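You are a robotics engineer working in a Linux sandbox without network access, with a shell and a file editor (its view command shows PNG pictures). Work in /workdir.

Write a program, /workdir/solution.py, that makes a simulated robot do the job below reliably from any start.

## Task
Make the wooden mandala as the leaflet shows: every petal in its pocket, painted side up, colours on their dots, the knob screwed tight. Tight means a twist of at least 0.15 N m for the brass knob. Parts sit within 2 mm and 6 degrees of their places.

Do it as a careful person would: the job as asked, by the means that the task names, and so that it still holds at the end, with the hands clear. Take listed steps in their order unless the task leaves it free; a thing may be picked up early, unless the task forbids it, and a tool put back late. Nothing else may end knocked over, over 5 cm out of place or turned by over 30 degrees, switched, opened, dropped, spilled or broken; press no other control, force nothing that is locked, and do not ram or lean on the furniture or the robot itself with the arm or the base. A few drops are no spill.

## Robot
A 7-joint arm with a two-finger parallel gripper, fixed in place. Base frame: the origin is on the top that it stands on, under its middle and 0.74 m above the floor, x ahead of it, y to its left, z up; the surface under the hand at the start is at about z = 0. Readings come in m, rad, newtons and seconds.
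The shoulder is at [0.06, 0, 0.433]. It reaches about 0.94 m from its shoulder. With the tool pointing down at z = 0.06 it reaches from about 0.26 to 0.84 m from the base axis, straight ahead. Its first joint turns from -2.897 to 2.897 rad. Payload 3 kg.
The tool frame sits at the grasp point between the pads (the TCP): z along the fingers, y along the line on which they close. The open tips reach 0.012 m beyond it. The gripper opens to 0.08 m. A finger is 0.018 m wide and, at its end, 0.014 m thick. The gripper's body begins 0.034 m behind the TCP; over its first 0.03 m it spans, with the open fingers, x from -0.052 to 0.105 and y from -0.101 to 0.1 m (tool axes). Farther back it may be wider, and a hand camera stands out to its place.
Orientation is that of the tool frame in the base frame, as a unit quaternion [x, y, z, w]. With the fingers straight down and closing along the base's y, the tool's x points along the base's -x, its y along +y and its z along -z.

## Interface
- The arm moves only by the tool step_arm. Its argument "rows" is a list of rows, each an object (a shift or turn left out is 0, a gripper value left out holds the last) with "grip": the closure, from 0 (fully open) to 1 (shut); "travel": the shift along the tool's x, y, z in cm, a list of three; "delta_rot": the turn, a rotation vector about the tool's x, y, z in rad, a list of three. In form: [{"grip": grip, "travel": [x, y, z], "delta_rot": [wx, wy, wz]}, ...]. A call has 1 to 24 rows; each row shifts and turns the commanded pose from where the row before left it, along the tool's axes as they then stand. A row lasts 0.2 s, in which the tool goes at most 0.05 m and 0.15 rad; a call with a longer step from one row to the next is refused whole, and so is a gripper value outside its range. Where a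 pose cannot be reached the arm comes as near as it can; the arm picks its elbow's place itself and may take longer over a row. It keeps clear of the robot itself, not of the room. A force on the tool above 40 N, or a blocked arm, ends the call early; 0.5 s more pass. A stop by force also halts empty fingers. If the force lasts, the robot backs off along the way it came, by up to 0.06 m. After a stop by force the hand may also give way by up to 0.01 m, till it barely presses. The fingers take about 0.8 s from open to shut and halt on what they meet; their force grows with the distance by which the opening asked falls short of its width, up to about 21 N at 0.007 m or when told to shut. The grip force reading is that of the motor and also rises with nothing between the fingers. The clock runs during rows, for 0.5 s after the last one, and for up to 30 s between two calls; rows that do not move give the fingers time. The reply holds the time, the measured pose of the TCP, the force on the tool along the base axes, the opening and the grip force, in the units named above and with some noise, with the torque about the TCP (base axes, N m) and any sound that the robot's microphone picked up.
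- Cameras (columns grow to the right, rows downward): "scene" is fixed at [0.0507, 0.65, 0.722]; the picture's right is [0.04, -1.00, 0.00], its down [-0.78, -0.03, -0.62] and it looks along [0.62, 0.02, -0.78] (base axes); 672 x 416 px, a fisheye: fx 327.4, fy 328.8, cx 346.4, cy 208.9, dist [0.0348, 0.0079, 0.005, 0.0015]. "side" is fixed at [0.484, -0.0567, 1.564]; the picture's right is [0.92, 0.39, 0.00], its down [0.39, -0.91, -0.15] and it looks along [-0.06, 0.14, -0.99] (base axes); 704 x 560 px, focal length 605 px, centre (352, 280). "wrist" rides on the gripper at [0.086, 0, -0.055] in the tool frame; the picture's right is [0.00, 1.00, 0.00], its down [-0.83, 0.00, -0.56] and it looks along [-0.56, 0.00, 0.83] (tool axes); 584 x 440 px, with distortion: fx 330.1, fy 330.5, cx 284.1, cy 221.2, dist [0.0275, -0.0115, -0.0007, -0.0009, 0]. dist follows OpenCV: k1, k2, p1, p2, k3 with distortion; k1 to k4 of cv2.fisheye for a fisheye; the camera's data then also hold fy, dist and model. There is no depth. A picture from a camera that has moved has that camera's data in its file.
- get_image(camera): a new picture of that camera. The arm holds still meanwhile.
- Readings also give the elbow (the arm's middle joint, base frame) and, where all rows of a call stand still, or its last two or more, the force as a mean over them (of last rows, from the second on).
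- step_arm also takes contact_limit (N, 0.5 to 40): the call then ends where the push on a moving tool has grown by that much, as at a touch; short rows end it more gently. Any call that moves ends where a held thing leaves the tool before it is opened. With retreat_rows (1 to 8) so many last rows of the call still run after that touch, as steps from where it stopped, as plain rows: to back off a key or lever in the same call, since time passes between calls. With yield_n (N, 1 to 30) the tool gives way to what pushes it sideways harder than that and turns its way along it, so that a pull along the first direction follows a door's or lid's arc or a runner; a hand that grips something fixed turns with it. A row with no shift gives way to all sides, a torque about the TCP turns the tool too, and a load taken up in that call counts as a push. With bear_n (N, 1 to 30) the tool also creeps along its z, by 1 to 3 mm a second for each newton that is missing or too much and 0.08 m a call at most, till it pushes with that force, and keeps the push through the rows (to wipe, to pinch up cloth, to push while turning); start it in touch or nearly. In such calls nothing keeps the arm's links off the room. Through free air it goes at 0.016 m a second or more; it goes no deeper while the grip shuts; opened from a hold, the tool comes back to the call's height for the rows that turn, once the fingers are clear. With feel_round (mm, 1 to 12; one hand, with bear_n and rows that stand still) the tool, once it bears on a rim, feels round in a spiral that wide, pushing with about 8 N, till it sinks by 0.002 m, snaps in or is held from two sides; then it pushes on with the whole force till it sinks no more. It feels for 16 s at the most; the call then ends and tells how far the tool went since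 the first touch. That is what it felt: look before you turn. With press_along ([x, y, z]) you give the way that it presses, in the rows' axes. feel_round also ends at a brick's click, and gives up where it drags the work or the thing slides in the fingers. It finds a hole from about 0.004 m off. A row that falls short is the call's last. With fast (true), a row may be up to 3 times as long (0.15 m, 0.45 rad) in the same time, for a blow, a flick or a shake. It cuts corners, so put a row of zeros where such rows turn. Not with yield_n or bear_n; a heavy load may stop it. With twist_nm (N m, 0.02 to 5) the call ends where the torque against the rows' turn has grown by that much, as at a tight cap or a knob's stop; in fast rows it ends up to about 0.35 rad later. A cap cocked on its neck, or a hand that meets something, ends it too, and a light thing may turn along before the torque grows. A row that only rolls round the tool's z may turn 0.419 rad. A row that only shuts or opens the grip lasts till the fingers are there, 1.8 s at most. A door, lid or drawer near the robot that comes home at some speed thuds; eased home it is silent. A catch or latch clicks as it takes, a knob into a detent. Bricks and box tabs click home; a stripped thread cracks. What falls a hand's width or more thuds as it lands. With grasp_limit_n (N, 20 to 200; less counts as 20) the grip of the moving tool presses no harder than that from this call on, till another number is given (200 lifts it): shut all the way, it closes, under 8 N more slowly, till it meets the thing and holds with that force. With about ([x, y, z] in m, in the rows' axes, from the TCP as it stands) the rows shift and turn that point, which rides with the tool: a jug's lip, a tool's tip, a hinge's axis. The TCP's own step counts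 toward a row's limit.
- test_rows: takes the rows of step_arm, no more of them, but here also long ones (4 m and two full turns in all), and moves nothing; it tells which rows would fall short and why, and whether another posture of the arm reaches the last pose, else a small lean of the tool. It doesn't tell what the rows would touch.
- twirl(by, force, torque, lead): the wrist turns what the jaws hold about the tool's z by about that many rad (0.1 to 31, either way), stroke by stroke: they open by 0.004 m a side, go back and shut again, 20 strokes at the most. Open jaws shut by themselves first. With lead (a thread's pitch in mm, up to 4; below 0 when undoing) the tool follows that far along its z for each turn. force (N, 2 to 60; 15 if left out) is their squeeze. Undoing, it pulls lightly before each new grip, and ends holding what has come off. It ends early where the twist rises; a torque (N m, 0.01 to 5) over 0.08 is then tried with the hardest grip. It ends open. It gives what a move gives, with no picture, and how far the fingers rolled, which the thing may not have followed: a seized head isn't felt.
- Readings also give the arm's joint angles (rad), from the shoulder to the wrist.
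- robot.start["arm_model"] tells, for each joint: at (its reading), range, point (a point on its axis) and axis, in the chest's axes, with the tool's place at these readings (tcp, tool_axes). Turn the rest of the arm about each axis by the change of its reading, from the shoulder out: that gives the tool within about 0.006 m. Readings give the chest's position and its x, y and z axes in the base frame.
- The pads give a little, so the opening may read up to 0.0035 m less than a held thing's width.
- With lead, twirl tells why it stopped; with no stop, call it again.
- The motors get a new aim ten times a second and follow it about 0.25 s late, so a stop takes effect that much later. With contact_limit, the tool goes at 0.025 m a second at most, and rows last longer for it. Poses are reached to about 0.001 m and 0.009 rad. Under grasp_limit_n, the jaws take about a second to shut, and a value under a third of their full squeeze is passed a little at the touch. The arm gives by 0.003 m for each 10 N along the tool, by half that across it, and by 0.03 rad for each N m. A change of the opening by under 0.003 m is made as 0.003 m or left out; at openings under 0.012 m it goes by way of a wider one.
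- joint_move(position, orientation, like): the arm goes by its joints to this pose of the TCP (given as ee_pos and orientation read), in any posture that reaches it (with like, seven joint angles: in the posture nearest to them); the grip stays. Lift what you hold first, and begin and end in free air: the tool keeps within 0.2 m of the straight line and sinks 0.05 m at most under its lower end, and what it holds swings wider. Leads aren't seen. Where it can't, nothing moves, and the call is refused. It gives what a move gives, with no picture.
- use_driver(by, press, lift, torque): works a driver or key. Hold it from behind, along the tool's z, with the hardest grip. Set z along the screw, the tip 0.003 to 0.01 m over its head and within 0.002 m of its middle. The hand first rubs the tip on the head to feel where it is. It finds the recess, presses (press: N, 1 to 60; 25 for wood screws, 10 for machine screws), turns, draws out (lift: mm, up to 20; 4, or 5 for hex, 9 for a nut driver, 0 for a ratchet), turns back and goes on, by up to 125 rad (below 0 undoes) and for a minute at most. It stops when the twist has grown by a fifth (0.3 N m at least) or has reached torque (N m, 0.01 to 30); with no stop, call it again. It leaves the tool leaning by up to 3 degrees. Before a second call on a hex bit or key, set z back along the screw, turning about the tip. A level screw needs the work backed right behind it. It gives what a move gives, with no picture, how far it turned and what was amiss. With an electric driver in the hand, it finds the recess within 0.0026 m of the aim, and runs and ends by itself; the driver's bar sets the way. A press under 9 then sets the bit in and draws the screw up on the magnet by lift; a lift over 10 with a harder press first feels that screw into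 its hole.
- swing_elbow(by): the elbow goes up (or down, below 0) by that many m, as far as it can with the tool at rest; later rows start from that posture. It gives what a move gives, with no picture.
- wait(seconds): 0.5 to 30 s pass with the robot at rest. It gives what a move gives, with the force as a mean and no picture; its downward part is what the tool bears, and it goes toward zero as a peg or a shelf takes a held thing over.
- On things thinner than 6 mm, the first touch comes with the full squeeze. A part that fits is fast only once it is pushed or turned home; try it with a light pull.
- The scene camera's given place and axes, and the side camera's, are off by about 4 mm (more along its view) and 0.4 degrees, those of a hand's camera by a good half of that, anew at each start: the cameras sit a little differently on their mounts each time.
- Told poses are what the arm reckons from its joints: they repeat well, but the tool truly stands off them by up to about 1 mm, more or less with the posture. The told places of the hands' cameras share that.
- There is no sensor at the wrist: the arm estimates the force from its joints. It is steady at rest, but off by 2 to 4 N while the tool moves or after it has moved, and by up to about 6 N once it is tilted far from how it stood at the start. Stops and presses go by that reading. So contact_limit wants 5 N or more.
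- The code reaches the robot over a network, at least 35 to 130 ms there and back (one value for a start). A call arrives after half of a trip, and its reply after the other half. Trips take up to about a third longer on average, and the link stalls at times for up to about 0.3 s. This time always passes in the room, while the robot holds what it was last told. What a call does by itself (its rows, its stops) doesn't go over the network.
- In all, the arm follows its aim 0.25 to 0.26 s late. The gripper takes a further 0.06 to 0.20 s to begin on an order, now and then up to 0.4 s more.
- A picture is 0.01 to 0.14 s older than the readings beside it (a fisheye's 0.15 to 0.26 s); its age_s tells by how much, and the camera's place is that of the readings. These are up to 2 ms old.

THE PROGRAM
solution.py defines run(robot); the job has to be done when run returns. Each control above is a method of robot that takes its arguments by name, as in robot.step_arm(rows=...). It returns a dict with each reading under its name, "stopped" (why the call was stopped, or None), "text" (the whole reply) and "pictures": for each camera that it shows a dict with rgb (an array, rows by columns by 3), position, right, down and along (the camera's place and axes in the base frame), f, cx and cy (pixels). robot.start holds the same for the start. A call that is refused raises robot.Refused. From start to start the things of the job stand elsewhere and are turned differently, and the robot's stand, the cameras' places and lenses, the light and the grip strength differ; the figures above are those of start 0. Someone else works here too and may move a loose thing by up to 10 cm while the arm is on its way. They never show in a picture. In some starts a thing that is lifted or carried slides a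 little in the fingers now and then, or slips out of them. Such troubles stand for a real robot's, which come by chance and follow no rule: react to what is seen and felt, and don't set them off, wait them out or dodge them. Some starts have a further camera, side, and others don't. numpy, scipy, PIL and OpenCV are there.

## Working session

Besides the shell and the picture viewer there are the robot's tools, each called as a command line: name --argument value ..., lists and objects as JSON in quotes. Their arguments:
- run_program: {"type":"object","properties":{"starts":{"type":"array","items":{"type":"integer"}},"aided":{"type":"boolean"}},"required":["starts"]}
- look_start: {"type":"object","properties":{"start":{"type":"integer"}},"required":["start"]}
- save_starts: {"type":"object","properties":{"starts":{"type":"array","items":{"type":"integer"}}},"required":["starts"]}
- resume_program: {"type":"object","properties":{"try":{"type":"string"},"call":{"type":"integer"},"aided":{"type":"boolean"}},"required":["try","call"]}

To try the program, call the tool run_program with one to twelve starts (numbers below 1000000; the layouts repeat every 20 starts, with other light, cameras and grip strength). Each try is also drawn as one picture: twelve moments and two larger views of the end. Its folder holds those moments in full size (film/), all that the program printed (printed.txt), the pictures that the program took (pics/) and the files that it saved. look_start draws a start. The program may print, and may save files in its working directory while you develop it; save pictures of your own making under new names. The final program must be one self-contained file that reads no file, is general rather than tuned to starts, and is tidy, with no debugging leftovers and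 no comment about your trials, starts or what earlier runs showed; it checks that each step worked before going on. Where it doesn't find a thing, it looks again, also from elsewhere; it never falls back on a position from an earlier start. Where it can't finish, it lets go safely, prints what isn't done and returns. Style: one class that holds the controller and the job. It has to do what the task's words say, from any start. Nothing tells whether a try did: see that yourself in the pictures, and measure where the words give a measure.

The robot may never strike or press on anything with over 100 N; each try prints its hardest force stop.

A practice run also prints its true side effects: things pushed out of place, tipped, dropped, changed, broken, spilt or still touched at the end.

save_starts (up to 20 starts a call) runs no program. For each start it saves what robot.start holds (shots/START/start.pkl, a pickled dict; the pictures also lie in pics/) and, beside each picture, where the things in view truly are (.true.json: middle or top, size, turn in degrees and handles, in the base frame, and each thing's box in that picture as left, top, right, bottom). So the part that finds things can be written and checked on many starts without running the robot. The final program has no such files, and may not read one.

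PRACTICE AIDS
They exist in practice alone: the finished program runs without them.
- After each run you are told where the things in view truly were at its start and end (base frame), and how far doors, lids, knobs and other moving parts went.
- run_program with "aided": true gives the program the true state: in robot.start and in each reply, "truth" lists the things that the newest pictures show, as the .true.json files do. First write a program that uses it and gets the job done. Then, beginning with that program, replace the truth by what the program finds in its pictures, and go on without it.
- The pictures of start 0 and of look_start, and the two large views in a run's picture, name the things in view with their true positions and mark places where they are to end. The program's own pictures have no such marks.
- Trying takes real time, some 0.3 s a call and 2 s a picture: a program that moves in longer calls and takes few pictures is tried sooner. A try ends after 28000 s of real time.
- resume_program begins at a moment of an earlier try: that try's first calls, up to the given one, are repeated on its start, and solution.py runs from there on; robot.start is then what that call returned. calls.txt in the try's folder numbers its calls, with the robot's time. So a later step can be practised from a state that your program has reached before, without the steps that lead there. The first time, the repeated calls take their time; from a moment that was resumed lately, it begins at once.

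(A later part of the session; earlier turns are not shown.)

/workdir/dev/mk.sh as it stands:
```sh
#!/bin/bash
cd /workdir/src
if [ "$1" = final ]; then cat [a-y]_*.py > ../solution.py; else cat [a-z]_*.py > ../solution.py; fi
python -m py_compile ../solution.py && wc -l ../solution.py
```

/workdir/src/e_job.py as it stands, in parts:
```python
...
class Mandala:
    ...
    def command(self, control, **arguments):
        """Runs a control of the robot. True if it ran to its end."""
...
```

```bash
cd /workdir && sed -n 1,370p src/e_job.py
```

```text
# ---------------------------------------------------------------- the job

LIFT = 0.052                    # how far above its place the tool waits, and carries a part
KNOB_PITCH, KNOB_TORQUE = 1.25, 0.25    # mm a turn, and N m
TOUCH = 6                       # N: the push that counts as a touch
RESTING = (0.003, 0.003, 0.001, 0.01, 0.01, 0.1)    # how well a part's pose is known where it lies flat
ASKEW = (0.005, 0.005, 0.006, 0.3, 0.3, 0.2)        # and where it may not


@dataclass(eq=False)
class Loose:
    """A part that is not in its seat."""
    name: str
    pose: np.ndarray
    exact: bool = False                         # measured, not just spotted
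    misses: int = 0                             # looks that did not make it out
    failed: list = field(default_factory=list)  # poses of the tool that did not take it


class Mandala:
    """Finds the board and the parts, and puts them together in the leaflet's order."""

    def __init__(self, robot):
        self.robot = robot
        self.reading = robot.start
        self.aim = self.tool
        self.rng = np.random.default_rng(0)
        self.mount = np.zeros(6)    # correction to the told pose of the wrist camera
        self.level = 0.0            # height of the table top
        self.board = None
        self.table = None           # frame on the table, with x from the board toward the leaflet
        self.walls = self.stand = [solid(corners) for corners in STAND]
        self.seats = []             # places on the board: name, pose in the board's frame, filled
        self.loose = []             # parts lying about: name, pose, exact, misses
        self.held = None            # the part in the fingers: name, pose in the tool frame, width

    # ------------------------------------------------------------ moving

    @property
    def tool(self):
        return pose_of(self.reading['ee_pos'], Rotation.from_quat(self.reading['orientation']).as_matrix())

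    @property
    def joints(self):
        return np.array(self.reading['joint angles'])

    @property
    def gap(self):
        return self.reading['finger_gap']

    def command(self, control, **arguments):
        """Runs a control of the robot. True if it ran to its end."""
        try:
            self.reading = getattr(self.robot, control)(**arguments)
        except self.robot.Refused:
            return False
        if self.reading['stopped']:
            self.aim = self.tool
        return not self.reading['stopped']

    def glide(self, goal, stride=0.02, **options):
        """Moves the tool in a straight line. True if it got there."""
        shift, spin = goal[:3, 3] - self.aim[:3, 3], offset(self.aim, goal)[3:]
        count = int(np.clip(max(np.linalg.norm(shift) / stride, np.linalg.norm(spin) / 0.1) + 1, 1, 24))
        rows = [{'travel': (100 * shift @ nudge(self.aim, np.r_[0, 0, 0, spin * k / count])[:3, :3] / count).tolist(),
                 'delta_rot': (spin / count).tolist()} for k in range(count)]
        if not self.command('step_arm', rows=rows, **options):
            return False
        self.aim = goal
        return np.linalg.norm(self.tool[:3, 3] - goal[:3, 3]) < 0.005

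    def feel_to(self, goal, stride=0.004):
        """Moves slowly, and gives up at a touch that comes twice. True if it got there."""
        for _ in range(2):
            holding = self.still_holds()
            if self.glide(goal, stride, contact_limit=TOUCH):
                return True
            if holding and not self.still_holds():
                break
        return False

    def rise(self, height):
        return self.glide(shifted(self.aim, height * UP))

    def back_out(self, waiting, drop):
        """Returns to the pose from which the tool came in, going straight up by drop first."""
        if apart(self.aim, waiting) > 0.005:
            self.rise(drop)
        return self.glide(waiting)

    def close_in(self, goal):
        """Comes the last millimetres down to a pose, making up on the way for what the joints lag behind."""
        heights = (0.005, 0.002, 0.0008, 0.0004, 0.0)
        if not self.feel_to(shifted(goal, heights[0] * UP)):
            return False
        for here, onward in zip(heights, heights[1:]):
            error = offset(self.tool, shifted(goal, here * UP))
            if here < 0.001 and np.linalg.norm((goal[:3, :3] @ error[:3])[:2]) < 0.00025:
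                break
            if not self.glide(shifted(nudge(self.aim, 0.7 * error), (onward - here) * UP)):
                return False
        return True

    def set_gap(self, gap):
        if abs(gap - self.gap) > 0.002:
            self.command('step_arm', rows=[{'grip': float(np.clip(1 - gap / WIDEST, 0, 1))}])

    def swing_to(self, joints, splits=2):
        """Takes the joints straight to a posture; in shorter moves, and at last in rows, if the robot refuses."""
        pose, before = tool_at(joints), self.reading
        if self.command('joint_move', position=pose[:3, 3].tolist(), like=joints.tolist(),
                        orientation=Rotation.from_matrix(pose[:3, :3]).as_quat().tolist()):
            self.aim = pose
            return True
        if self.reading is not before:
            return False
        if splits:
            return self.swing_to((self.joints + joints) / 2, splits - 1) and self.swing_to(joints, splits - 1)
        return all(self.glide(tool_at(between)) for between in np.linspace(self.joints, joints, 4)[1:])

    def travel(self, goal):
        """Takes the arm to a posture, round everything that is known. True if it got there."""
        shape = np.vstack([HAND, *fingers(self.gap)] + ([carry(self.held.pose, KINDS[self.held.name].body)] if self.held else []))
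        for _ in range(3):
            path = route(self.joints, goal, shape, self.walls + self.clutter(), bool(self.held), self.rng)
            if path is None:
                return False
            for joints in path:
                if not self.swing_to(joints):
                    if self.reading['stopped']:
                        return False
                    self.feel_to(shifted(self.aim, 0.02 * UP))
                    break
                if np.abs(self.joints - joints).max() > 0.25 and joints is not path[-1]:
                    break
            else:
                return True
        return False

    def take_stance(self, stance):
        """Goes to the handiest of the postures that stances() found."""
        cost = stance.cost + 0.15 * np.linalg.norm(stance.joints - self.joints, axis=1)
        return self.travel(stance.joints[cost.argmin()])

    # ------------------------------------------------------------ what stands in the way

    def clutter(self):
        """Solids that enclose all the low things, for ways through the air."""
        if self.table is None:
            return [slab(0.3)]
        hub = 0.075 if any(seat.filled for seat in self.seats if seat.name == 'knob') else 0.06
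        return [slab(self.level + 0.024), solid(carry(self.board, prism(circle(0, 0, 300, 8), -0.1, 0.04))),
                solid(carry(self.board, prism(circle(0, 0, 50, 6), 0, hub)))]

    def on_board(self, but=None):
        """The corners of all that stands up from the board."""
        return [carry(self.board, HUB), carry(self.board, STUD)] + [
            carry(self.board @ seat.pose, KINDS[seat.name].body) for seat in self.seats if seat.filled and seat is not but]

    def things_near(self, pose, but=None):
        """The true shapes of the low things round a pose."""
        bodies = [carry(item.pose, KINDS[item.name].body if item.exact else prism(circle(0, 0, 40, 8), 0, 0.019))
                  for item in self.loose if item is not but and (item.exact or apart(item.pose, self.board) > BOARD_RADIUS)]
        bodies = [body for body in bodies + self.on_board() if np.linalg.norm(body.mean(0) - pose[:3, 3]) < 0.2]
        bodies.append(carry(self.board, prism(circle(0, 0, 280, 24), 0, BOARD_TOP)))
        return [slab(self.level)] + [solid(body) for body in bodies]

    def stances(self, pose, grip, part, gap, things, drop):
        """How the tool can come to a part's pose: along rise, and straight down by drop at the last.

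        Gives rise, the postures to start from and their costs; or None."""
        tool = pose @ grip
        back = -tool[:3, 2] * [1, 1, 0]
        height = max(LIFT - drop, 0.012)
        for toll, rise in ((0, height * UP), (0.2, height * (0.8 * UP + 1.2 * back)), (0.4, height * (0.55 * UP + 2 * back))):
            shifts = np.array([0 * UP] + [drop * UP + share * rise for share in (0, 0.25, 0.5, 0.75, 1)])[:, None]
            hand, tips, load = (points + shifts for points in
                                (carry(tool, HAND), carry(tool, finger_points(gap)), carry(pose, part.body)))
            if distance(tips[0], things).min() < 0.0002 or distance(hand[0], self.walls).min() < 0.003:
                return None
            room = min(distance(np.hstack([hand, tips, load]), self.walls).min(), distance(hand, things).min())
            if room > 0.003 and distance(np.hstack([tips, load])[2:], things).min() > 0.0002:
                break
            if np.linalg.norm(back) < 0.1:
                return None
        else:
            return None
        low, high = (joints[link_room(joints, self.walls + self.clutter()) > 0.004] if len(joints) else joints
                     for joints in (postures(tool), postures(shifted(tool, drop * UP + rise))))
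        if not len(low) or not len(high):
            return None
        change = np.linalg.norm(high[:, None] - low, axis=2)
        cost = awkwardness(low)[change.argmin(1)] + awkwardness(high) + change.min(1) + 80 * max(0, 0.015 - room)
        good = change.min(1) < 0.8
        return SimpleNamespace(rise=drop * UP + rise, joints=high[good], cost=toll + cost[good] / 2) if good.any() else None

    def choose_grip(self, item, places, spare=False, enough=0.0):
        """The best way to take a part and put it down at one of the places, given as (cost, pose, seat); or None."""
        best, part, things = None, KINDS[item.name], self.things_near(item.pose, item)
        there = [self.things_near(pose, item) for _, pose, _ in places]
        for cost, grip, width in grips(part, spare):
            if best and cost + min(place[0] for place in places) > best.cost - 0.3 - enough:
                break
            cost += 2 * sum(np.linalg.norm(offset(item.pose @ grip, failed) * [30, 30, 30, 1, 1, 1]) < 0.35
                            for failed in item.failed)
            for opening in (width + 0.013, width + 0.005):
                start = self.stances(item.pose, grip, part, opening, things, 0.003)
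                if start:
                    break
                cost += 0.4
            else:
                continue
            start.cost += 0.05 * np.linalg.norm(start.joints - self.joints, axis=1)
            for (extra, pose, seat), obstacles in zip(places, there):
                if best and cost + extra + start.cost.min() > best.cost:
                    continue
                end = self.stances(pose, grip, part, width + 0.007, obstacles, self.entry(seat) + 0.002)
                if end is None:
                    continue
                total = (cost + extra + start.cost[:, None] + end.cost
                         + 0.15 * np.linalg.norm(start.joints[:, None] - end.joints, axis=2))
                if best is None or total.min() < best.cost:
                    first, last = np.unravel_index(total.argmin(), total.shape)
                    best = SimpleNamespace(cost=total.min(), grip=grip, width=width, opening=opening, pose=pose, seat=seat,
                                           start=start.joints[first], rise=start.rise, end=end.joints[last], fall=end.rise)
        return best

    @staticmethod
    def entry(seat):
        """How far above its seat a part first meets the pocket's rim or the stud."""
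        return 0.0 if seat is None else (STUD_TOP if seat.name in ('disc', 'knob') else BOARD_TOP) - seat.pose[2, 3]

    # ------------------------------------------------------------ looking

    def look(self):
        picture = self.robot.get_image(camera='wrist')['pictures']['wrist']
        return covered(make_view(picture, self.mount), [carry(self.tool, corners) for corners in fingers(self.gap)],
                       4 if self.board is not None else 12)

    def behind_things(self, view):
        """The view without what the stand, the leaflet and a held part hide of the table."""
        bodies = STAND + ([] if self.table is None else [carry(self.table, SHEET)])
        if self.held:
            bodies.append(carry(self.tool @ self.held.pose, KINDS[self.held.name].body))
        return covered(view, bodies)

    def look_at(self, point, reach, slant=0.3, headings=None, vary=0.0):
        """Takes a picture of a point from about reach away, slant off the vertical if it can; or None."""
        solids, options = self.walls + self.clutter(), []
        shape = np.vstack([HAND, *fingers(WIDEST)])
        for heading in np.arange(12) * np.pi / 6 if headings is None else headings:
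            for lean in (-0.3, 0.0, 0.3, 0.6, 0.85):
                axes = pointing_down(heading, CAMERA_TILT - lean)
                eye = point - reach * (turn(2, heading) @ [np.sin(lean), 0, -np.cos(lean)])
                tool = pose_of(eye - axes @ CAMERA_AT, axes)
                sight = np.linspace(eye, point + 0.02 * UP, 20)
                if distance(carry(tool, shape), solids).min() < 0.015:
                    continue
                joints = postures(tool, 80)
                joints = joints[link_room(joints, solids) > 0.015] if len(joints) else joints
                if len(joints):
                    cost = 0.5 * awkwardness(joints) + 0.2 * np.linalg.norm(joints - self.joints, axis=1)
                    blocked = 150 * max(0, 0.025 - distance(sight, self.walls).min())
                    options.append((cost.min() + 1.5 * abs(lean - slant) + blocked + vary * self.rng.uniform(),
                                    joints[cost.argmin()]))
        if not self.still_holds():
            self.set_gap(WIDEST)
        for _, joints in sorted(options, key=lambda option: option[0])[:4]:
            if self.travel(joints):
                return self.look()
        return None

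    def search_board(self, view, near, reach):
        """The board's pose, up to a seventh of a turn, if it shows within reach of the pose near."""
        yaws = (np.arange(12) / 12 - 0.5) * 2 * np.pi / POCKETS
        _, pose = search(view, bluish, BOARD, circle(0, 0, 296, 32), near, reach, 0.003, yaws, 5)
        share, pose = refine(view, bluish(view.rgb), BOARD, pose, (0.01, 0.01, 0.003, 0.003, 0.003, 0.1), (8, 4, 2))
        return pose if share > 0.45 and shown(view, carry(pose, BOARD.points)).sum() > 100 else None

    def track_board(self, view):
        """Measures the board anew, since it may have been pushed. True if the picture shows it."""
        view = covered(self.behind_things(view), self.on_board())
        guess = flat(*self.board[:2, 3], self.level, yaw_of(self.board))
        share, pose = refine(view, bluish(view.rgb), BOARD, guess, (0.005, 0.005, 0.0006, 0.001, 0.001, 0.05), (10, 4, 2))
        if share < 0.7:
            return False
        self.board = pose
        return True

    def pocket_hues(self, view, board):
        """The hues of the dots in the outer pockets, or of the petals on them."""
        patch = at_height(np.vstack([circle(1000 * COLOUR_DOT, 0, size, 8) for size in (4, 9)]), 0.02)
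        return hue_of(np.array([np.median(sample(view.rgb, project(view, carry(board @ flat(0, 0, 0, angle), patch))), axis=0)
                                for angle in (2 * np.arange(POCKETS) + 1) * np.pi / POCKETS]))[0]

    def regain_board(self):
        """Finds the board again after it was moved, and tells by its colours how it is turned."""
        paints = [list(HUES).index(seat.name) for seat in self.seats[:POCKETS]]
        for attempt in range(5):
            view = self.look_at(self.board[:3, 3], 0.3 + 0.04 * attempt, 0.0, vary=attempt)
            pose = None if view is None else self.search_board(self.behind_things(view), self.board, 0.15)
            if pose is not None:
                gaps = hue_gaps(self.pocket_hues(view, pose))
                shift = min(range(POCKETS), key=lambda k: np.minimum(np.roll(gaps, -k, 0)[range(POCKETS), paints], 40).sum())
                self.board = pose @ flat(0, 0, 0, 2 * np.pi * shift / POCKETS)
                if self.track_board(view):
                    return view
        raise RuntimeError('I have lost sight of the board')

    def find_board(self):
        """Looks round for the board, from high up."""
        for heading in (0, -0.7, 0.7, -1.2, 1.2):
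            ahead = turn(2, heading) @ [1, 0, 0]
            tool = pose_of(SHOULDER * [1, 0, 0] + (0.32 if abs(heading) < 1 else 0.22) * ahead + 0.5 * UP, pointing_down(heading, 0.3))
            joints = postures(tool)
            if self.travel(joints[awkwardness(joints).argmin()]):
                view = self.look()
                pose = self.search_board(self.behind_things(view), flat(*(0.4 * ahead[:2]), self.level), 0.45)
                if pose is not None:
                    return view, flat(*pose[:2, 3], self.level, yaw_of(pose))
        raise RuntimeError('I cannot find the board')

    def find_leaflet(self, view):
        """Finds the leaflet's stand, and with it the bounds of the table. Gives the picture that shows it."""
        for attempt in range(6):
            if view is not None:
                view = self.behind_things(view)
                score, pose = search(view, blueness, SHEET_FOOT, SHEET_FOOT_RIM, flat(*self.board[:2, 3], self.level),
                                     0.12, 0.004, np.arange(144) * np.pi / 72, 5)
                ends = carry(pose, np.array([[0.166, -0.225, 0], [0.166, 0.225, 0]]))
                if score > 0.55 and shown(view, ends).sum() >= (2 if attempt < 2 else 1):
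                    self.measure_leaflet(view, pose)
                    return view
            view = self.look_at(self.board[:3, 3], 0.52, 0.0, vary=attempt)
        raise RuntimeError('I cannot find the leaflet')

    def measure_leaflet(self, view, guess):
        """Fits the leaflet's edges to a picture, and fences off the leaflet and the room beyond the table."""
        view.camera = nudge(view.told, self.mount)
        share, pose = refine(view, blueness(view.rgb), SHEET_EDGES, guess, (0.005, 0.005, 1e-5, 1e-5, 1e-5, 0.02), (7, 4, 2))
        self.table = pose if share > 0.4 else guess
        fences = [(self.table[:3, :3] @ way, far) for way, far in
                  (((1, 0, 0), TABLE_BACK), ((0, 1, 0), TABLE_SIDE), ((0, -1, 0), TABLE_SIDE))]
        self.walls = self.stand + [solid(carry(self.table, SHEET))] + [
            np.array([np.r_[-way, way @ self.table[:3, 3] + far]], np.float32) for way, far in fences]

    def calibrate(self):
        """Measures the board and the true seat of the camera together, from pictures all round the board."""
        bearing = np.arctan2(self.board[1, 3], self.board[0, 3] - SHOULDER[0])
        shots = []
        for side, reach, slant in ((0, 0.3, 0.0), (-1.5, 0.24, 0.6), (0, 0.22, 0.85), (1.5, 0.24, 0.6), (3.1, 0.24, 0.3),
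                                   (0.8, 0.3, 0.6), (-0.8, 0.3, 0.3)):
            view = self.look_at(self.board[:3, 3] + 0.02 * UP, reach, slant, bearing + side + np.array([0, -0.35, 0.35]))
            if view is None:
                continue
            clear = covered(self.behind_things(view), self.on_board(), 8)
            pose = self.search_board(clear, self.board, 0.12)
            if pose is not None:
                if apart(pose, self.board) > 0.015:
                    shots = []
                if not shots:
                    self.board = flat(*pose[:2, 3], self.level, yaw_of(pose))
                shots.append((view, find_edges(clear, bluish(view.rgb), BOARD, pose, 2), self.pocket_hues(view, pose)))
            if len(shots) == 5:
                break
        if len(shots) < 3:
            raise RuntimeError('I cannot see the board from enough sides')

        def errors(step):
```

```bash
cd /workdir && sed -n 370,710p src/e_job.py; cat dev/lib.py dev/show.py
```

```text
        def errors(step):
            return np.concatenate([edge_errors(view, edges, nudge(self.board, step[:6]), step[-1],
                                               nudge(nudge(view.told, step[6:12]), step[12 + 6 * k:18 + 6 * k]))
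                                   for k, (view, edges, _) in enumerate(shots)])
        spread = np.r_[0.02, 0.02, 0.0007, 1e-5, 1e-5, 0.1, [0.004] * 3, [0.006] * 3, ([3e-4] * 3 + [6e-4] * 3) * len(shots), 0.4]
        step = solve(errors, solve(errors, np.zeros(len(spread)), spread, 4), spread, 0.4)
        self.board, self.mount = nudge(self.board, step[:6]), step[6:12]
        self.level = self.board[2, 3]
        _, paints = linear_sum_assignment(np.median([hue_gaps(hues) for _, _, hues in shots], axis=0))
        places = ([(list(HUES)[paint], 2 * k + 1, OUTER_SEAT, POCKET_FLOOR) for k, paint in enumerate(paints)]
                  + [('dotted', 2 * k, INNER_SEAT, POCKET_FLOOR) for k in range(POCKETS)]
                  + [('disc', 0.5, 0, HUB_TOP), ('knob', 0, 0, HUB_TOP + DISC.height)])
        self.seats = [SimpleNamespace(name=name, pose=flat(0, 0, 0, k * np.pi / POCKETS) @ flat(radius, 0, z), filled=False)
                      for name, k, radius, z in places]

    def add_loose(self, name, pose, exact):
        self.loose.append(Loose(name, pose, exact))
        return self.loose[-1]

    def note_parts(self, view, board_too=False):
        """Brings the list of loose parts up to date with what a picture shows."""
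        view = self.behind_things(view)
        bare = covered(view, self.on_board()[2:] if board_too else [carry(self.board, prism(circle(0, 0, 284, 24), 0, 0.036))])
        dots = [carry(self.board @ seat.pose, np.array([COLOUR_DOT - OUTER_SEAT, 0, 0])) for seat in self.seats
                if seat.name == 'yellow' and not seat.filled]
        spots = [(name, flat(*place[:2], self.level)) for name, place in spot_parts(bare, self.table)
                 if (name != 'knob' or all(np.linalg.norm(place - dot) > 0.02 for dot in dots))
                 and (name != 'dotted' or distance(place + 0.075 * UP, self.stand[:1]) > 0)]
        seen = []
        for name, pose in spots:
            item = min((item for item in self.loose if item.name == name and apart(item.pose, pose) < 0.035
                        and not any(item is other for other in seen)), key=lambda item: apart(item.pose, pose), default=None)
            item = item or self.add_loose(name, pose, False)
            seen.append(item)
            if np.linalg.norm(pose[:3, 3] - view.camera[:3, 3]) < 0.3:
                exact = self.measure(view, name, pose)
                if exact is not None:
                    item.pose, item.exact = exact, True
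                elif not item.exact or apart(item.pose, pose) > 0.015:
                    item.pose, item.exact = pose, False
        ring = at_height(circle(0, 0, 50, 8), 0.01)
        self.loose = [item for item in self.loose if any(item is other for other in seen) or not (
            shown(bare, carry(item.pose, ring)).all() and apart(item.pose, view.camera) < 1.2 * view.camera[2, 3])]

    def measure(self, view, name, spot):
        """The pose of a part that shows at a spot of the table, lying flat there, on the board or askew; or None."""
        eye = view.camera[:3, 3]
        raised = [(BOARD_TOP, ASKEW), (0.01, ASKEW), (0.035, ASKEW)] * bool(apart(spot, self.board) < BOARD_RADIUS + 0.04)
        for height, spread in [(0, RESTING)] + raised + [(0.006, ASKEW)]:
            place = eye + (spot[:3, 3] + 0.01 * UP - eye) * (1 - height / (eye[2] - self.level - 0.01))
            pose = measure_part(view, name, flat(*place[:2], self.level + height), 0.02, spread)
            if pose is not None and pose[2, 3] > self.level - 0.003:
                return self.settled(view, name, pose)
        return None

    def settled(self, view, name, pose):
        """A measured pose, made more exact by knowing that the part lies flat, if it seems to."""
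        if lean_of(pose) > 0.04:
            return pose
        if abs(pose[2, 3] - self.level) > 0.002:
            return flat(*pose[:3, 3], yaw_of(pose))
        return fit_part(view, name, flat(*pose[:2, 3], self.level, yaw_of(pose)), (0.002, 0.002, 1e-4, 1e-5, 1e-5, 0.03), (3, 2))[1]

    def survey(self, wanted=None):
        """Looks over the table: all of it, or more closely till a part of the wanted name shows."""
        spots = [(-0.15, 0.3), (0.17, 0.36), (0.17, -0.36), (-0.15, -0.3), (-0.25, 0)]
        if wanted:
            spots = [(0, 0)] + spots + [(x, y) for y in (-0.45, -0.25, 0.25, 0.45) for x in (-0.28, 0, 0.28)]
        for x, y in spots:
            point = carry(self.table, np.array([x, y, 0]))
            if distance(point, [solid(box((-0.2, 0.16), (-0.15, 0.24), (-1, 1)))]) < 0:
                point[:2] += 0.12 * point[:2] / np.linalg.norm(point[:2])
            view = self.look_at(point, 0.34 if wanted else 0.42, vary=1.0 if wanted else 0.0)
            if view is not None:
                self.note_parts(view, bool(wanted))
            if any(item.name == wanted and item.misses < 3 for item in self.loose):
                return

    def locate(self, name):
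        """A loose part of this name whose pose is known exactly, after as much looking as that takes; or None."""
        surveys = 0
        for _ in range(16):
            items = [item for item in self.loose if item.name == name and item.misses < 3]
            if not items:
                if surveys == 2:
                    return None
                surveys += 1
                self.survey(name)
                continue
            item = min(items, key=lambda item: (item.misses, not item.exact, apart(item.pose, self.tool)))
            if item.exact:
                return item
            view = self.look_at(item.pose[:3, 3] + 0.01 * UP, 0.19 + 0.03 * item.misses, vary=item.misses)
            item.misses += 1
            if view is not None:
                near_board = apart(item.pose, self.board) < BOARD_RADIUS + 0.06
                if near_board:
                    self.track_board(view)
                self.note_parts(view, near_board)
            if item.exact:
                item.misses -= 1
        return None

    def confirm(self, item, view):
        """Measures a loose part again. True if it still lies where it was."""
        view = self.behind_things(view)
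        spread = (0.002, 0.002, 0.0003, 1e-3, 1e-3, 1e-3) if item.name == 'knob' else RESTING
        share, pose = fit_part(view, item.name, item.pose, spread, (8, 4, 2))
        step = offset(item.pose, pose)
        if share > 0.6 and np.linalg.norm(step[:3]) < 0.004 and np.linalg.norm(step[3:]) < 0.1:
            item.pose = self.settled(view, item.name, pose)
            return True
        item.exact = False
        self.note_parts(view, apart(item.pose, self.board) < BOARD_RADIUS + 0.06)
        return False

    def track_held(self, view):
        """Measures how the held part sits in the fingers. True if the picture shows it."""
        name, guess = self.held.name, self.tool @ self.held.pose
        spread = (0.002, 0.002, 0.0003, 1e-3, 1e-3, 1e-3) if name == 'knob' else (0.002, 0.002, 0.002, 0.05, 0.05, 0.05)
        share, pose = fit_part(view, name, guess, spread, (8, 4, 2))
        if share < 0.75 and name != 'knob':
            part = KINDS[name]
            found = [fit_part(view, name, search(view, grey, part.art, part.outline, nudge(guess, [0, 0, z, 0, pitch, 0]), 0.02,
                                                 0.001, np.linspace(-0.3, 0.3, 7), 3)[1], ASKEW, (10, 6, 3, 2))
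                     for z, pitch in ((0, 0), (-0.006, 0), (0, 0.2), (0, -0.2))]
            share, pose = max(found, key=lambda fit: fit[0])
        if share < (0.35 if name == 'knob' else 0.7):
            return False
        self.held.pose = np.linalg.inv(self.tool) @ pose
        return True

    def sits(self, seat, view):
        """Whether a picture shows a part in its seat, flat and all the way down."""
        home = self.board @ seat.pose
        part = KINDS[seat.name]
        above = [other for other in self.seats if other.filled and other.pose[2, 3] > seat.pose[2, 3]]
        view = covered(self.behind_things(view), [carry(self.board @ other.pose, KINDS[other.name].body) for other in above])
        spread = (2e-4, 2e-4, 0.003, 1e-3, 1e-3, 1e-3) if part is KNOB else (0.002, 0.002, 0.002, 0.05, 0.05, 0.05)
        share, pose = fit_part(view, seat.name, home, spread, (6, 3, 2))
        step = offset(home, pose)
        return (share > 0.7 and np.linalg.norm(step[:2]) < 0.0018 and abs(step[2]) < 0.0013
                and np.linalg.norm(step[3:5]) < 0.045 and (part.repeats > 1 or abs(step[5]) < 0.07))

    # ------------------------------------------------------------ handling

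    def still_holds(self):
        """Whether the part is still between the fingers. If not, it is to be looked for below them."""
        if self.held and self.gap < 0.6 * self.held.gap:
            self.add_loose(self.held.name, flat(*self.tool[:2, 3], self.level), False)
            self.held = None
            self.set_gap(min(WIDEST, self.gap + 0.012))
        return self.held is not None

    def pick_up(self, item, plan):
        """Takes a part, if it still lies where it was. True once it hangs in the fingers."""
        self.set_gap(plan.opening)
        if not self.travel(plan.start):
            item.failed.append(item.pose @ plan.grip)
            return False
        if not self.confirm(item, self.look()):
            return False
        tool = item.pose @ plan.grip
        waiting = shifted(tool, plan.rise)
        self.glide(waiting)
        if self.feel_to(shifted(tool, 0.003 * UP)) and self.feel_to(tool) or np.linalg.norm(offset(self.tool, tool)[:3]) < 0.002:
            self.command('step_arm', rows=[{'grip': 1.0}])
            if -(0.6 * plan.width if plan.seat is None else 0.005) < self.gap - plan.width < 0.003:
                self.loose.remove(item)
                self.held = SimpleNamespace(name=item.name, gap=self.gap, pose=np.linalg.inv(self.tool) @ item.pose)
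                self.held.pose[1, 3] = np.linalg.inv(plan.grip)[1, 3]
            else:
                self.set_gap(plan.opening)
        if self.held is None:
            item.failed.append(tool)
            item.exact = False
        self.back_out(waiting, 0.003)
        return self.still_holds()

    def let_go(self):
        """Opens the fingers just enough to free the part."""
        self.held = None
        self.set_gap(self.gap + 0.005 + 0.035 * self.gap)

    def free_places(self, near):
        """Poses on bare table where a part is easy to take, the nearest to a pose first."""
        places = [carry(self.table, np.array([x, y, 0])) for x in np.arange(-0.3, 0.1, 0.04) for y in np.arange(-0.44, 0.45, 0.04)]
        places = [flat(*place[:2], self.level) for place in places
                  if 0.3 < np.linalg.norm((place - SHOULDER)[:2]) < 0.62 and distance(place + 0.08 * UP, self.walls) > 0.1]
        return sorted((place for place in places if apart(place, self.board) > BOARD_RADIUS + 0.07
                       and all(apart(place, item.pose) > 0.085 for item in self.loose)), key=lambda place: apart(place, near))

    def put_down(self, pose):
        """Lays the held part on the table at a pose. True once the hand is empty."""
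        name, grip = self.held.name, np.linalg.inv(self.held.pose)
        end = self.stances(shifted(pose, 0.004 * UP), grip, KINDS[name], self.gap + 0.007, self.things_near(pose), 0.002)
        if end is None or not self.take_stance(end):
            return not self.still_holds()
        waiting = self.aim
        self.feel_to(shifted(pose @ grip, 0.004 * UP))
        self.glide(shifted(pose @ grip, -0.001 * UP), 0.001, contact_limit=TOUCH)
        if self.still_holds():
            self.add_loose(name, flat(*(self.tool @ self.held.pose)[:2, 3], self.level), False)
            self.rise(0.0005)
            self.let_go()
        self.back_out(waiting, 0.005)
        return True

    def lay_aside(self):
        """Frees the hand of what it holds, onto the nearest bare piece of table."""
        for place in self.free_places(self.tool)[:12]:
            for spin in (0, 1, -1):
                if not self.still_holds() or self.put_down(place @ flat(0, 0, 0, yaw_of(self.tool @ self.held.pose) + spin)):
                    return

    def seats_for(self, name):
        """The empty seats of a part as (cost, pose, seat); those that are hard to reach are to be filled first."""
        return [(4 * np.linalg.norm((self.board @ seat.pose)[:2, 3] - SHOULDER[:2]) * (name == 'dotted'),
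                 self.board @ seat.pose @ flat(0, 0, 0, 2 * np.pi * k / KINDS[name].repeats), seat)
                for seat in self.seats if seat.name == name and not seat.filled for k in range(KINDS[name].repeats)]

    def relay(self, item):
        """Moves a part that cannot go straight to its seat to a place from which it can."""
        seats = self.seats_for(item.name)
        for place in self.free_places(item.pose)[:13:4]:
            yaws = np.arange(8 if KINDS[item.name].repeats == 1 else 1) * np.pi / 4 + yaw_of(item.pose)
            trials = [Loose(item.name, place @ flat(0, 0, 0, yaw)) for yaw in yaws]
            onward = [(self.choose_grip(trial, seats, enough=2.5), trial.pose) for trial in trials]
            places = [(0.5 * plan.cost, pose, None) for plan, pose in onward if plan]
            plan = places and self.choose_grip(item, places, spare=True)
            if plan:
                if self.pick_up(item, plan):
                    self.put_down(plan.pose)
                return
        item.misses += 1
        item.exact = False
        self.loose = [other for other in self.loose if other.exact or other is item or apart(other.pose, item.pose) > 0.08]

    def insert(self, plan):
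        """Lowers the held part into its seat. True if it is in; the knob then stands on its stud, still held."""
        seat, home, entry = plan.seat, np.linalg.inv(self.board) @ plan.pose, self.entry(plan.seat)
        if not self.travel(plan.end):
            return False
        for x, y in ((0, 0), (0, 0), (0.6, 0), (-0.6, 0), (0, 0.6), (0, -0.6), (1.1, 0), (-1.1, 0)):
            if not self.still_holds():
                return False
            view = self.look()
            if not self.track_held(view):
                return False
            if not self.track_board(view):
                self.regain_board()
            if not self.still_holds():
                return False
            pose, grip = self.board @ home @ flat(x / 1000, y / 1000, 0), np.linalg.inv(self.held.pose)
            end = self.stances(shifted(pose, 0.001 * UP), grip, KINDS[seat.name], self.gap + 0.007, self.things_near(pose),
                               entry + 0.001)
            if end is None:
                return False
            goal = pose @ grip
            waiting = shifted(goal, end.rise)
            if np.linalg.norm(offset(self.tool, waiting) * [10, 10, 10, 1, 1, 1]) > 0.15:
                if not self.take_stance(end):
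                    return False
                continue
            if self.glide(waiting) and self.close_in(shifted(goal, (entry + 0.0015) * UP)):
                self.feel_to(shifted(self.aim, (goal[2, 3] + 0.0007 - self.tool[2, 3]) * UP), 0.001)
                short = self.tool[2, 3] - goal[2, 3]
                if self.still_holds() and short < entry + (0.002 if seat.name == 'knob' else -0.0025):
                    if seat.name != 'knob':
                        self.let_go()
                        self.back_out(waiting, entry)
                    return True
            self.back_out(waiting, 0.003)
        return False

    def screw_down(self, seat):
        """Turns the knob, which stands on the stud, till it is tight, and leaves it. True if it got tight."""
        home = self.board[:3, 3] + (seat.pose[2, 3] + self.held.pose[2, 3]) * UP
        self.held, tight = None, False
        for _ in range(16):
            self.command('twirl', by=6.0, force=15, torque=KNOB_TORQUE, lead=KNOB_PITCH)
            self.aim = self.tool
            if 'rose to the torque' in self.reading['text']:
                tight = self.tool[2, 3] < home[2] + 0.003
                if tight:
                    break
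                self.command('twirl', by=-3.0, force=15, lead=-KNOB_PITCH)
                self.aim = self.tool
            elif self.gap < 0.01:
                break
            self.glide(pose_of(np.r_[home[:2], max(self.tool[2, 3], home[2] + 0.001)], pointing_down(yaw_of(self.tool) + np.pi)))
        self.rise(LIFT)
        return tight

    def fit(self, name):
        """Brings one part of this name into its seat. True once it is seen to sit there."""
        for _ in range(8):
            item = self.locate(name)
            if item is None:
                return False
            plan = self.choose_grip(item, self.seats_for(name))
            if plan is None:
                self.relay(item)
            elif self.pick_up(item, plan) and self.insert(plan):
                plan.seat.filled = name != 'knob' or self.screw_down(plan.seat)
                view = self.look()
                self.track_board(view)
                plan.seat.filled = plan.seat.filled and self.sits(plan.seat, view)
                if plan.seat.filled:
                    return True
                self.add_loose(name, flat(*plan.pose[:2, 3], self.level), False)
            if self.still_holds():
                self.lay_aside()
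        return False

    def build(self):
        self.rise(max(0.0, 0.42 - self.tool[2, 3]))
        view, self.board = self.find_board()
        view = self.find_leaflet(view)
        self.calibrate()
        self.measure_leaflet(view, self.table)
        self.survey()
        for step in LEAFLET_STEPS:
            missing = [name for name in step if not self.fit(name)]
            if missing:
                raise RuntimeError('I cannot seat: ' + ', '.join(missing))

    def run(self):
        try:
            self.build()
            print('The mandala is done.')
        except RuntimeError as trouble:
            print(f'Not done. {trouble}.')
            if self.still_holds():
                self.lay_aside()
        self.rise(0.05)


def run(robot):
    Mandala(robot).run()
import sys,glob,pickle,time,json
for f in sorted(glob.glob('/workdir/src/[a-y]_*.py')): exec(compile(open(f).read(),f,'exec'))
np.set_printoptions(suppress=True,linewidth=200,precision=4)
def save(path,rgb): cv2.imwrite(path,np.ascontiguousarray(np.clip(rgb,0,255).astype(np.uint8)[...,::-1]))
def logof(run): return pickle.load(open(f'/workdir/runs/{run}/log.pkl','rb'))
def toolpose(r): return pose_of(r['ee_pos'],Rotation.from_quat(r['orientation']).as_matrix())
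def overlay(view,items,scale=2):
    im=cv2.resize(np.clip(view.rgb*(1-0.3*view.hidden[...,None]),0,255).astype(np.uint8),None,fx=scale,fy=scale,interpolation=cv2.INTER_CUBIC)
    for pts in items:
        for u in project(view,pts): cv2.circle(im,tuple(np.clip(np.round(((u+.5)*scale-.5)*16),-1e6,1e6).astype(int).tolist()),12,(0,255,255),-1,cv2.LINE_AA,4)
    return im
def sheet(ims,n,path='/workdir/v/a.png'):
    ims=list(ims)
    while len(ims)%n: ims.append(ims[0]*0)
    save(path,np.vstack([np.hstack(ims[k:k+n]) for k in range(0,len(ims),n)]))
def truth(n): return json.load(open(f'/workdir/shots/{n%20}/pics/000_side.true.json'))['things']
def fingers0(tool,gap):
    out=[]
    for s in (1,-1):
        out.append(carry(tool,np.array([(x,s*(gap/2+y),z) for x in(-.009,.009) for y,z in((0,.012),(.014,.012),(0,-.008),(.016,-.008))])))
        out.append(carry(tool,np.array([(x,s*(gap/2+y),z) for x in(-.011,.011) for y,z in((0,-.006),(.016,-.006),(0.01,-.045),(.032,-.045))])))
    return out
def calib(views,board,mount=np.zeros(6),reaches=(6,3,2)):
    step=np.r_[np.zeros(6),mount]
    for reach in reaches:
        pose=nudge(board,step[:6])
        for v in views: v.camera=nudge(v.told,step[6:])
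        E=[find_edges(v,bluish(v.rgb),BOARD,refine(v,bluish(v.rgb),BOARD,pose,[.01,.01,.005,.005,.005,.05],(reach,3))[1],2) for v in views]
        f=lambda s: np.concatenate([edge_errors(v,e,nudge(board,s[:6]),nudge(v.told,s[6:])) for v,e in zip(views,E)])
        step=solve(f,step,np.array([.02,.02,.005,1e-5,1e-5,.1,.005,.005,.005,.01,.01,.01]),reach/2)
    for v in views: v.camera=nudge(v.told,step[6:])
    return nudge(board,step[:6]),step[6:],f(step).std()
def calib(views,board,mount=np.zeros(6)):
    E=[]
    for v in views:
        im=bluish(v.rgb); q,p=refine(v,im,BOARD,board,[.01,.01,.005,.01,.01,.05],(12,5,2)); E.append(find_edges(v,im,BOARD,p,2))
    f=lambda s: np.concatenate([edge_errors(v,e,nudge(board,s[:6]),nudge(nudge(v.told,s[6:12]),s[12+6*i:18+6*i])) for i,(v,e) in enumerate(zip(views,E))])
    sp=np.r_[[.02,.02,.002,1e-5,1e-5,.1,.004,.004,.004,.006,.006,.006],[3e-4,3e-4,3e-4,6e-4,6e-4,6e-4]*len(views)]
    step=np.zeros(len(sp))
    for tol in (3,0.4): step=solve(f,step,sp,tol)
    for v in views: v.camera=nudge(v.told,step[6:12])
    return nudge(board,step[:6]),step[6:12],f(step).std()
def backproject(v,pose,z,uv):
    K=np.array([[v.focal[0],0,v.centre[0]],[0,v.focal[1],v.centre[1]],[0,0,1]])
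    n=cv2.undistortPoints(uv.reshape(-1,1,2).astype(float),K,v.dist).reshape(-1,2); c=np.linalg.inv(pose)@v.camera
    r=np.c_[n,np.ones(len(n))]@c[:3,:3].T; return (c[:3,3]+r*((z-c[2,3])/r[:,2])[:,None])[:,:2]
def segdist(P,path):
    a,b=path[:-1],path[1:]; d=b-a; t=np.clip(((P[:,None]-a)*d).sum(2)/(d*d).sum(1),0,1); w=P[:,None]-a-t[...,None]*d
    D=np.linalg.norm(w,axis=2); j=D.argmin(1); i=np.arange(len(P)); return D[i,j]*np.sign(w[i,j,0]*d[j,1]-w[i,j,1]*d[j,0])
exec(open('/workdir/dev/lib.py').read())
ims=[]; L=None; cur=None
for a in sys.argv[1:]:
    if '_' in a: L=logof(a)
    else: ims.append(np.asarray(L[int(a)][2]['rgb']))
sheet(ims,min(3,len(ims)))
```

```bash
cd /workdir && grep -n -A40 "> screw_down" runs/018_start44/trace.txt | sed 's/  */ /g' | cut -c1-420 | head -40; echo; grep -n -A22 "> screw_down" runs/018_start47/trace.txt | sed 's/  */ /g' | cut -c1-420 | head -24; sed -n 380,400p runs/018_start44/calls.txt | cut -c1-200
```

```text
559: > screw_down {name=knob pose=<0.0 0.0 48.0 y0.0 l0.0> filled=False} @533.3
560- call 383 twirl [0.3197, -0.302, 0.0676] F [-0.5, 0.1, 0.2] [0.13, -0.18, 0.29] gap 0.0414 0.0 None ['mean force: [-0.4, 0.01, 0.24]', 'fingers rolled: 6.004', 'strokes: 3']
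561- call 385 twirl [0.3194, -0.302, 0.0662] F [-0.5, 0.3, 0.3] [0.05, -0.08, -0.08] gap 0.0414 0.1 None ['mean force: [-0.39, 0.32, 0.31]', 'fingers rolled: 6.004', 'strokes: 3']
562- call 387 twirl [0.3196, -0.3017, 0.065] F [-0.8, 0.6, 0.3] [0.1, -0.06, 0.23] gap 0.0414 0.0 None ['mean force: [-0.61, 0.57, 0.26]', 'fingers rolled: 6.004', 'strokes: 3']
563- call 389 twirl [0.3191, -0.3017, 0.0637] F [-0.4, 0.0, -0.4] [0.15, 0.0, -0.04] gap 0.0414 0.0 None ['mean force: [-0.25, -0.06, -0.41]', 'fingers rolled: 6.004', 'strokes: 3']
564- call 391 twirl [0.3193, -0.3005, 0.0636] F [-0.2, 1.1, -0.4] [0.06, -0.22, 0.05] gap 0.0416 0.1 None ['mean force: [-0.12, 0.82, -0.51]', 'fingers rolled: 6.004', 'strokes: 3']
565- call 393 twirl [0.3195, -0.3012, 0.063] F [-0.1, 0.9, 0.2] [-0.05, -0.14, 0.13] gap 0.0414 0.1 None ['mean force: [0.05, 0.82, 0.24]', 'fingers rolled: 6.004', 'strokes: 3']
566- call 395 twirl [0.3183, -0.3003, 0.0618] F [-1.2, -0.5, 0.5] [0.15, -0.14, 0.12] gap 0.0414 0.1 None ['mean force: [-1.25, -0.53, 0.51]', 'fingers rolled: 4.782', 'strokes: 10']
567- call 397 twirl [0.3183, -0.3003, 0.0615] F [-1.5, 0.1, 0.3] [0.11, -0.23, 0.15] gap 0.0264 21.3 the arm has no room for the strokes ['fingers rolled: 0.035', 'strokes: 5', 'stopped: the arm has no room for the strokes']
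568- call 399 twirl [0.3183, -0.3002, 0.0613] F [-1.3, 0.4, 2.8] [-0.06, -0.07, 0.14] gap 0.0264 21.1 the arm has no room for the strokes ['fingers rolled: 0.035', 'strokes: 5', 'stopped: the arm has no room for the strokes']
569- call 401 twirl [0.3182, -0.3006, 0.0613] F [-1.3, -0.4, 2.2] [-0.03, -0.07, 0.15] gap 0.0264 21.4 the arm has no room for the strokes ['fingers rolled: 0.035', 'strokes: 5', 'stopped: the arm has no room for the strokes']
570- call 403 twirl [0.3182, -0.3006, 0.0612] F [-1.3, 0.5, 1.8] [0.0, -0.09, 0.25] gap 0.0264 20.9 the arm has no room for the strokes ['fingers rolled: 0.035', 'strokes: 5', 'stopped: the arm has no room for the strokes']
571- call 405 twirl [0.3182, -0.3006, 0.061] F [-0.9, -0.3, 0.6] [0.25, -0.21, 0.13] gap 0.0264 21.4 the arm has no room for the strokes ['fingers rolled: 0.035', 'strokes: 5', 'stopped: the arm has no room for the strokes']
572- call 407 twirl [0.3182, -0.3006, 0.0609] F [-1.1, -2.0, 0.5] [0.32, -0.21, 0.04] gap 0.0264 21.7 the arm has no room for the strokes ['fingers rolled: 0.035', 'strokes: 5', 'stopped: the arm has no room for the strokes']
573- call 409 twirl [0.3182, -0.3006, 0.0609] F [-1.2, -0.9, 0.5] [0.32, -0.24, 0.07] gap 0.0264 21.0 the arm has no room for the strokes ['fingers rolled: 0.035', 'strokes: 5', 'stopped: the arm has no room for the strokes']
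574- call 411 twirl [0.3182, -0.3006, 0.0608] F [-0.9, -0.5, 0.0] [0.25, -0.26, 0.15] gap 0.0264 21.4 the arm has no room for the strokes ['fingers rolled: 0.035', 'strokes: 5', 'stopped: the arm has no room for the strokes']
575- call 413 twirl [0.3182, -0.3004, 0.0608] F [-0.9, -2.1, -0.2] [0.27, -0.22, 0.1] gap 0.0264 20.7 the arm has no room for the strokes ['fingers rolled: 0.035', 'strokes: 5', 'stopped: the arm has no room for the strokes']
576- < screw_down = False cpu 0.8
577- pic 70 call 416
578- - track_board view = True <318.7 -301.7 -0.4 y-13.1 l0.1> cpu 0.0
579- > locate knob @1023.9
580- - travel [-0.856 0.388 0.015 2.569 1.174 0.31 0.628] = True cpu 0.2
581- pic 71 call 420
582- - look_at [ 0.32 -0.303 0.01 ] 0.19 = view cpu 0.3
583- - track_board view = True <319.3 -301.3 -0.3 y-13.2 l0.0> cpu 0.0
584- - note_parts view True = None knob(320,-303) cpu 0.4
585- - travel [-0.811 0.299 -0.067 2.579 0.704 0.471 0.555] = True cpu 0.0
586- pic 72 call 422
587- - look_at [ 0.32 -0.303 0.01 ] 0.22 = view cpu 0.1
588- - track_board view = True <319.4 -301.5 -0.8 y-13.2 l0.0> cpu 0.0
589- - note_parts view True = None knob(320,-303) cpu 0.4
590- - travel [-0.86 0.188 0.032 2.661 0.914 0.361 0.918] = True cpu 0.0
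591- pic 73 call 424
592- - look_at [ 0.32 -0.303 0.01 ] 0.25 = view cpu 0.1
593- - track_board view = True <319.3 -301.4 -0.7 y-13.0 l0.0> cpu 0.1
594- - note_parts view True = None knob(320,-303) cpu 0.4
595- > survey knob @1033.5
596- - travel [-0.751 -0.083 -0.14 2.676 -0.157 0.833 -0.242] = True cpu 0.0
597- pic 74 call 426
598- - look_at [ 0.303 -0.3 -0. ] 0.34 = view cpu 0.2

620: > screw_down {name=knob pose=<0.0 0.0 48.0 y0.0 l0.0> filled=False} @649.6
621- call 454 twirl [0.3015, 0.0704, 0.0682] F [0.0, -0.1, 0.0] [-0.03, 0.1, 0.21] gap 0.0426 0.0 None ['mean force: [-0.32, -0.19, 0.05]', 'fingers rolled: 6.004', 'strokes: 4']
622- call 456 twirl [0.3007, 0.0711, 0.0664] F [0.5, 0.5, -0.4] [0.11, 0.22, 0.28] gap 0.0426 0.0 None ['mean force: [0.48, 0.56, -0.42]', 'fingers rolled: 6.004', 'strokes: 4']
623- call 458 twirl [0.3006, 0.0715, 0.0659] F [0.8, -0.3, -0.2] [0.09, 0.24, 0.13] gap 0.0426 0.1 None ['mean force: [0.86, -0.2, -0.25]', 'fingers rolled: 6.004', 'strokes: 4']
624- call 460 twirl [0.3, 0.0738, 0.064] F [-0.2, -0.4, -0.3] [-0.13, -0.01, 0.1] gap 0.0426 0.1 None ['mean force: [-0.31, -0.82, -0.43]', 'fingers rolled: 6.004', 'strokes: 3']
625- call 462 twirl [0.2986, 0.0742, 0.0648] F [-0.6, -0.4, -0.6] [0.06, -0.12, 0.25] gap 0.0426 0.1 None ['mean force: [-1.06, -0.16, -0.67]', 'fingers rolled: 6.004', 'strokes: 3']
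626- call 464 twirl [0.2965, 0.0754, 0.0646] F [0.9, -1.6, 0.2] [0.19, 0.01, 0.22] gap 0.0426 0.1 None ['mean force: [0.93, -1.75, 0.18]', 'fingers rolled: 6.004', 'strokes: 3']
627- call 466 twirl [0.2967, 0.0759, 0.0655] F [0.4, 0.4, 0.2] [0.02, 0.2, 0.38] gap 0.0433 0.0 the twist at the wrist rose to the torque asked for ['mean force: [0.45, 0.38, 0.2]', 'fingers rolled: 2.426', 'strokes: 3', 'stopped: the twist at the wrist rose to the torque asked for']
628- call 467 twirl [0.2959, 0.0748, 0.0665] F [0.2, 0.0, 0.2] [-0.04, 0.11, 0.46] gap 0.0412 0.1 None ['mean force: [0.31, -0.03, 0.14]', 'fingers rolled: -3.002', 'strokes: 3']
629- call 469 twirl [0.3001, 0.0734, 0.0657] F [1.1, -0.1, -0.9] [-0.04, 0.18, 0.3] gap 0.0412 0.0 the twist at the wrist rose to the torque asked for ['mean force: [1.0, -0.03, -0.83]', 'fingers rolled: 2.775', 'strokes: 3', 'stopped: the twist at the wrist rose to the torque asked for']
630- call 470 twirl [0.3, 0.0739, 0.0664] F [-0.5, -0.6, -0.2] [0.02, 0.08, 0.28] gap 0.042 0.1 None ['mean force: [-0.49, -0.61, -0.14]', 'fingers rolled: -3.002', 'strokes: 3']
631- call 472 twirl [0.2996, 0.0744, 0.0658] F [-0.3, -0.5, -0.6] [0.01, 0.07, 0.21] gap 0.0412 0.0 the twist at the wrist rose to the torque asked for ['mean force: [-0.29, -0.36, -0.63]', 'fingers rolled: 2.775', 'strokes: 4', 'stopped: the twist at the wrist rose to the torque asked for']
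632- call 473 twirl [0.2992, 0.0745, 0.0663] F [1.1, 0.2, 0.4] [0.04, 0.2, 0.24] gap 0.041 0.0 None ['mean force: [1.15, 0.21, 0.4]', 'fingers rolled: -3.002', 'strokes: 4']
633- call 475 twirl [0.3, 0.0735, 0.0657] F [1.2, 0.6, -0.1] [0.0, 0.29, 0.28] gap 0.0423 0.0 the twist at the wrist rose to the torque asked for ['mean force: [1.06, 0.58, -0.09]', 'fingers rolled: 2.374', 'strokes: 3', 'stopped: the twist at the wrist rose to the torque asked for']
634- call 476 twirl [0.3009, 0.0727, 0.0664] F [0.4, 0.8, 0.0] [-0.06, 0.29, 0.26] gap 0.0412 0.1 None ['mean force: [0.49, 0.73, -0.13]', 'fingers rolled: -3.002', 'strokes: 3']
635- call 478 twirl [0.3001, 0.0732, 0.0657] F [0.1, -0.4, 0.1] [-0.03, 0.08, 0.3] gap 0.0407 0.0 the twist at the wrist rose to the torque asked for ['mean force: [0.14, -0.5, 0.04]', 'fingers rolled: 3.229', 'strokes: 3', 'stopped: the twist at the wrist rose to the torque asked for']
636- call 479 twirl [0.3004, 0.0731, 0.0666] F [0.4, -0.9, -0.3] [0.1, 0.08, 0.32] gap 0.042 0.2 None ['mean force: [0.36, -0.9, -0.28]', 'fingers rolled: -3.002', 'strokes: 4']
637- call 481 twirl [0.301, 0.0735, 0.0668] F [-0.3, -0.5, 0.2] [0.19, 0.04, 0.32] gap 0.0416 0.1 the twist at the wrist rose to the torque asked for ['mean force: [-0.29, -0.44, 0.16]', 'fingers rolled: 3.089', 'strokes: 4', 'stopped: the twist at the wrist rose to the torque asked for']
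638- call 482 twirl [0.3007, 0.0726, 0.0675] F [-0.1, -0.2, -0.2] [0.03, 0.33, 0.22] gap 0.0414 0.1 None ['mean force: [-0.17, -0.17, -0.19]', 'fingers rolled: -3.002', 'strokes: 3']
639- call 484 twirl [0.3003, 0.0721, 0.0678] F [1.3, -1.3, -0.2] [0.22, 0.24, 0.19] gap 0.0416 0.2 None ['mean force: [1.23, -1.2, -0.16]', 'fingers rolled: 6.004', 'strokes: 3']
640- call 486 twirl [0.2999, 0.0711, 0.068] F [0.2, 0.2, -0.7] [-0.04, 0.11, 0.05] gap 0.0414 0.1 the twist at the wrist rose to the torque asked for ['mean force: [0.16, 0.17, -0.68]', 'fingers rolled: 0.646', 'strokes: 2', 'stopped: the twist at the wrist rose to the torque asked for']
641- call 487 twirl [0.3031, 0.0724, 0.0684] F [-0.4, 0.0, 0.0] [-0.21, 0.06, 0.22] gap 0.0412 0.2 None ['mean force: [-0.29, -0.05, 0.04]', 'fingers rolled: -3.002', 'strokes: 3']
642- call 489 twirl [0.3012, 0.0727, 0.0688] F [1.1, 0.1, 0.4] [0.05, 0.2, 0.15] gap 0.0414 0.0 the twist at the wrist rose to the torque asked for ['mean force: [1.11, 0.11, 0.52]', 'fingers rolled: 3.211', 'strokes: 4', 'stopped: the twist at the wrist rose to the torque asked for']
380 530.6 s step_arm
381 532.0 s step_arm
382 533.3 s step_arm
383 552.3 s twirl
384 553.1 s step_arm
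385 580.3 s twirl
386 581.1 s step_arm
387 608.4 s twirl
388 609.1 s step_arm
389 635.5 s twirl
390 636.3 s step_arm
391 663.3 s twirl
392 664.0 s step_arm
393 691.0 s twirl
394 691.8 s step_arm
395 751.9 s twirl
396 752.7 s step_arm
397 781.0 s twirl
398 781.8 s step_arm
399 811.0 s twirl
400 811.8 s step_arm
```

```bash
cd /workdir && cat > dev/EXP.py <<'EOF'
def _state(job, r, tag):
    t = r.get_image(camera='wrist')['truth']
    t = t['things'] if isinstance(t, dict) else t
    k = [x for x in t if 'knob' in str(x.get('name'))]
    o = [(x.get('name'), x.get('yaw', x.get('turn'))) for x in t if 'disc' in str(x.get('name')) or 'green' in str(x.get('name'))]
    rd = job.reading
    print(tag, rd['ee_pos'], rd['moment'], rd['finger_gap'], rd['joint angles'][6], rd['stopped'], [l for l in rd['text'].split('\n') if 'rolled' in l or 'strokes' in l or 'joints allow' in l], '\n    ', [{a: b for a, b in x.items() if a not in ('box', 'size')} for x in k], o)
def experiment(job, r):
    _state(job, r, 'start')
    for tq in (0.07, 0.1, 0.13, 0.15, 0.17, 0.19, 0.21, 0.23):
        job.command('twirl', by=4.0, force=15, torque=tq, lead=1.25)
        _state(job, r, tq)
EOF
dev/mk.sh
```

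```text
1469 ../solution.py
```

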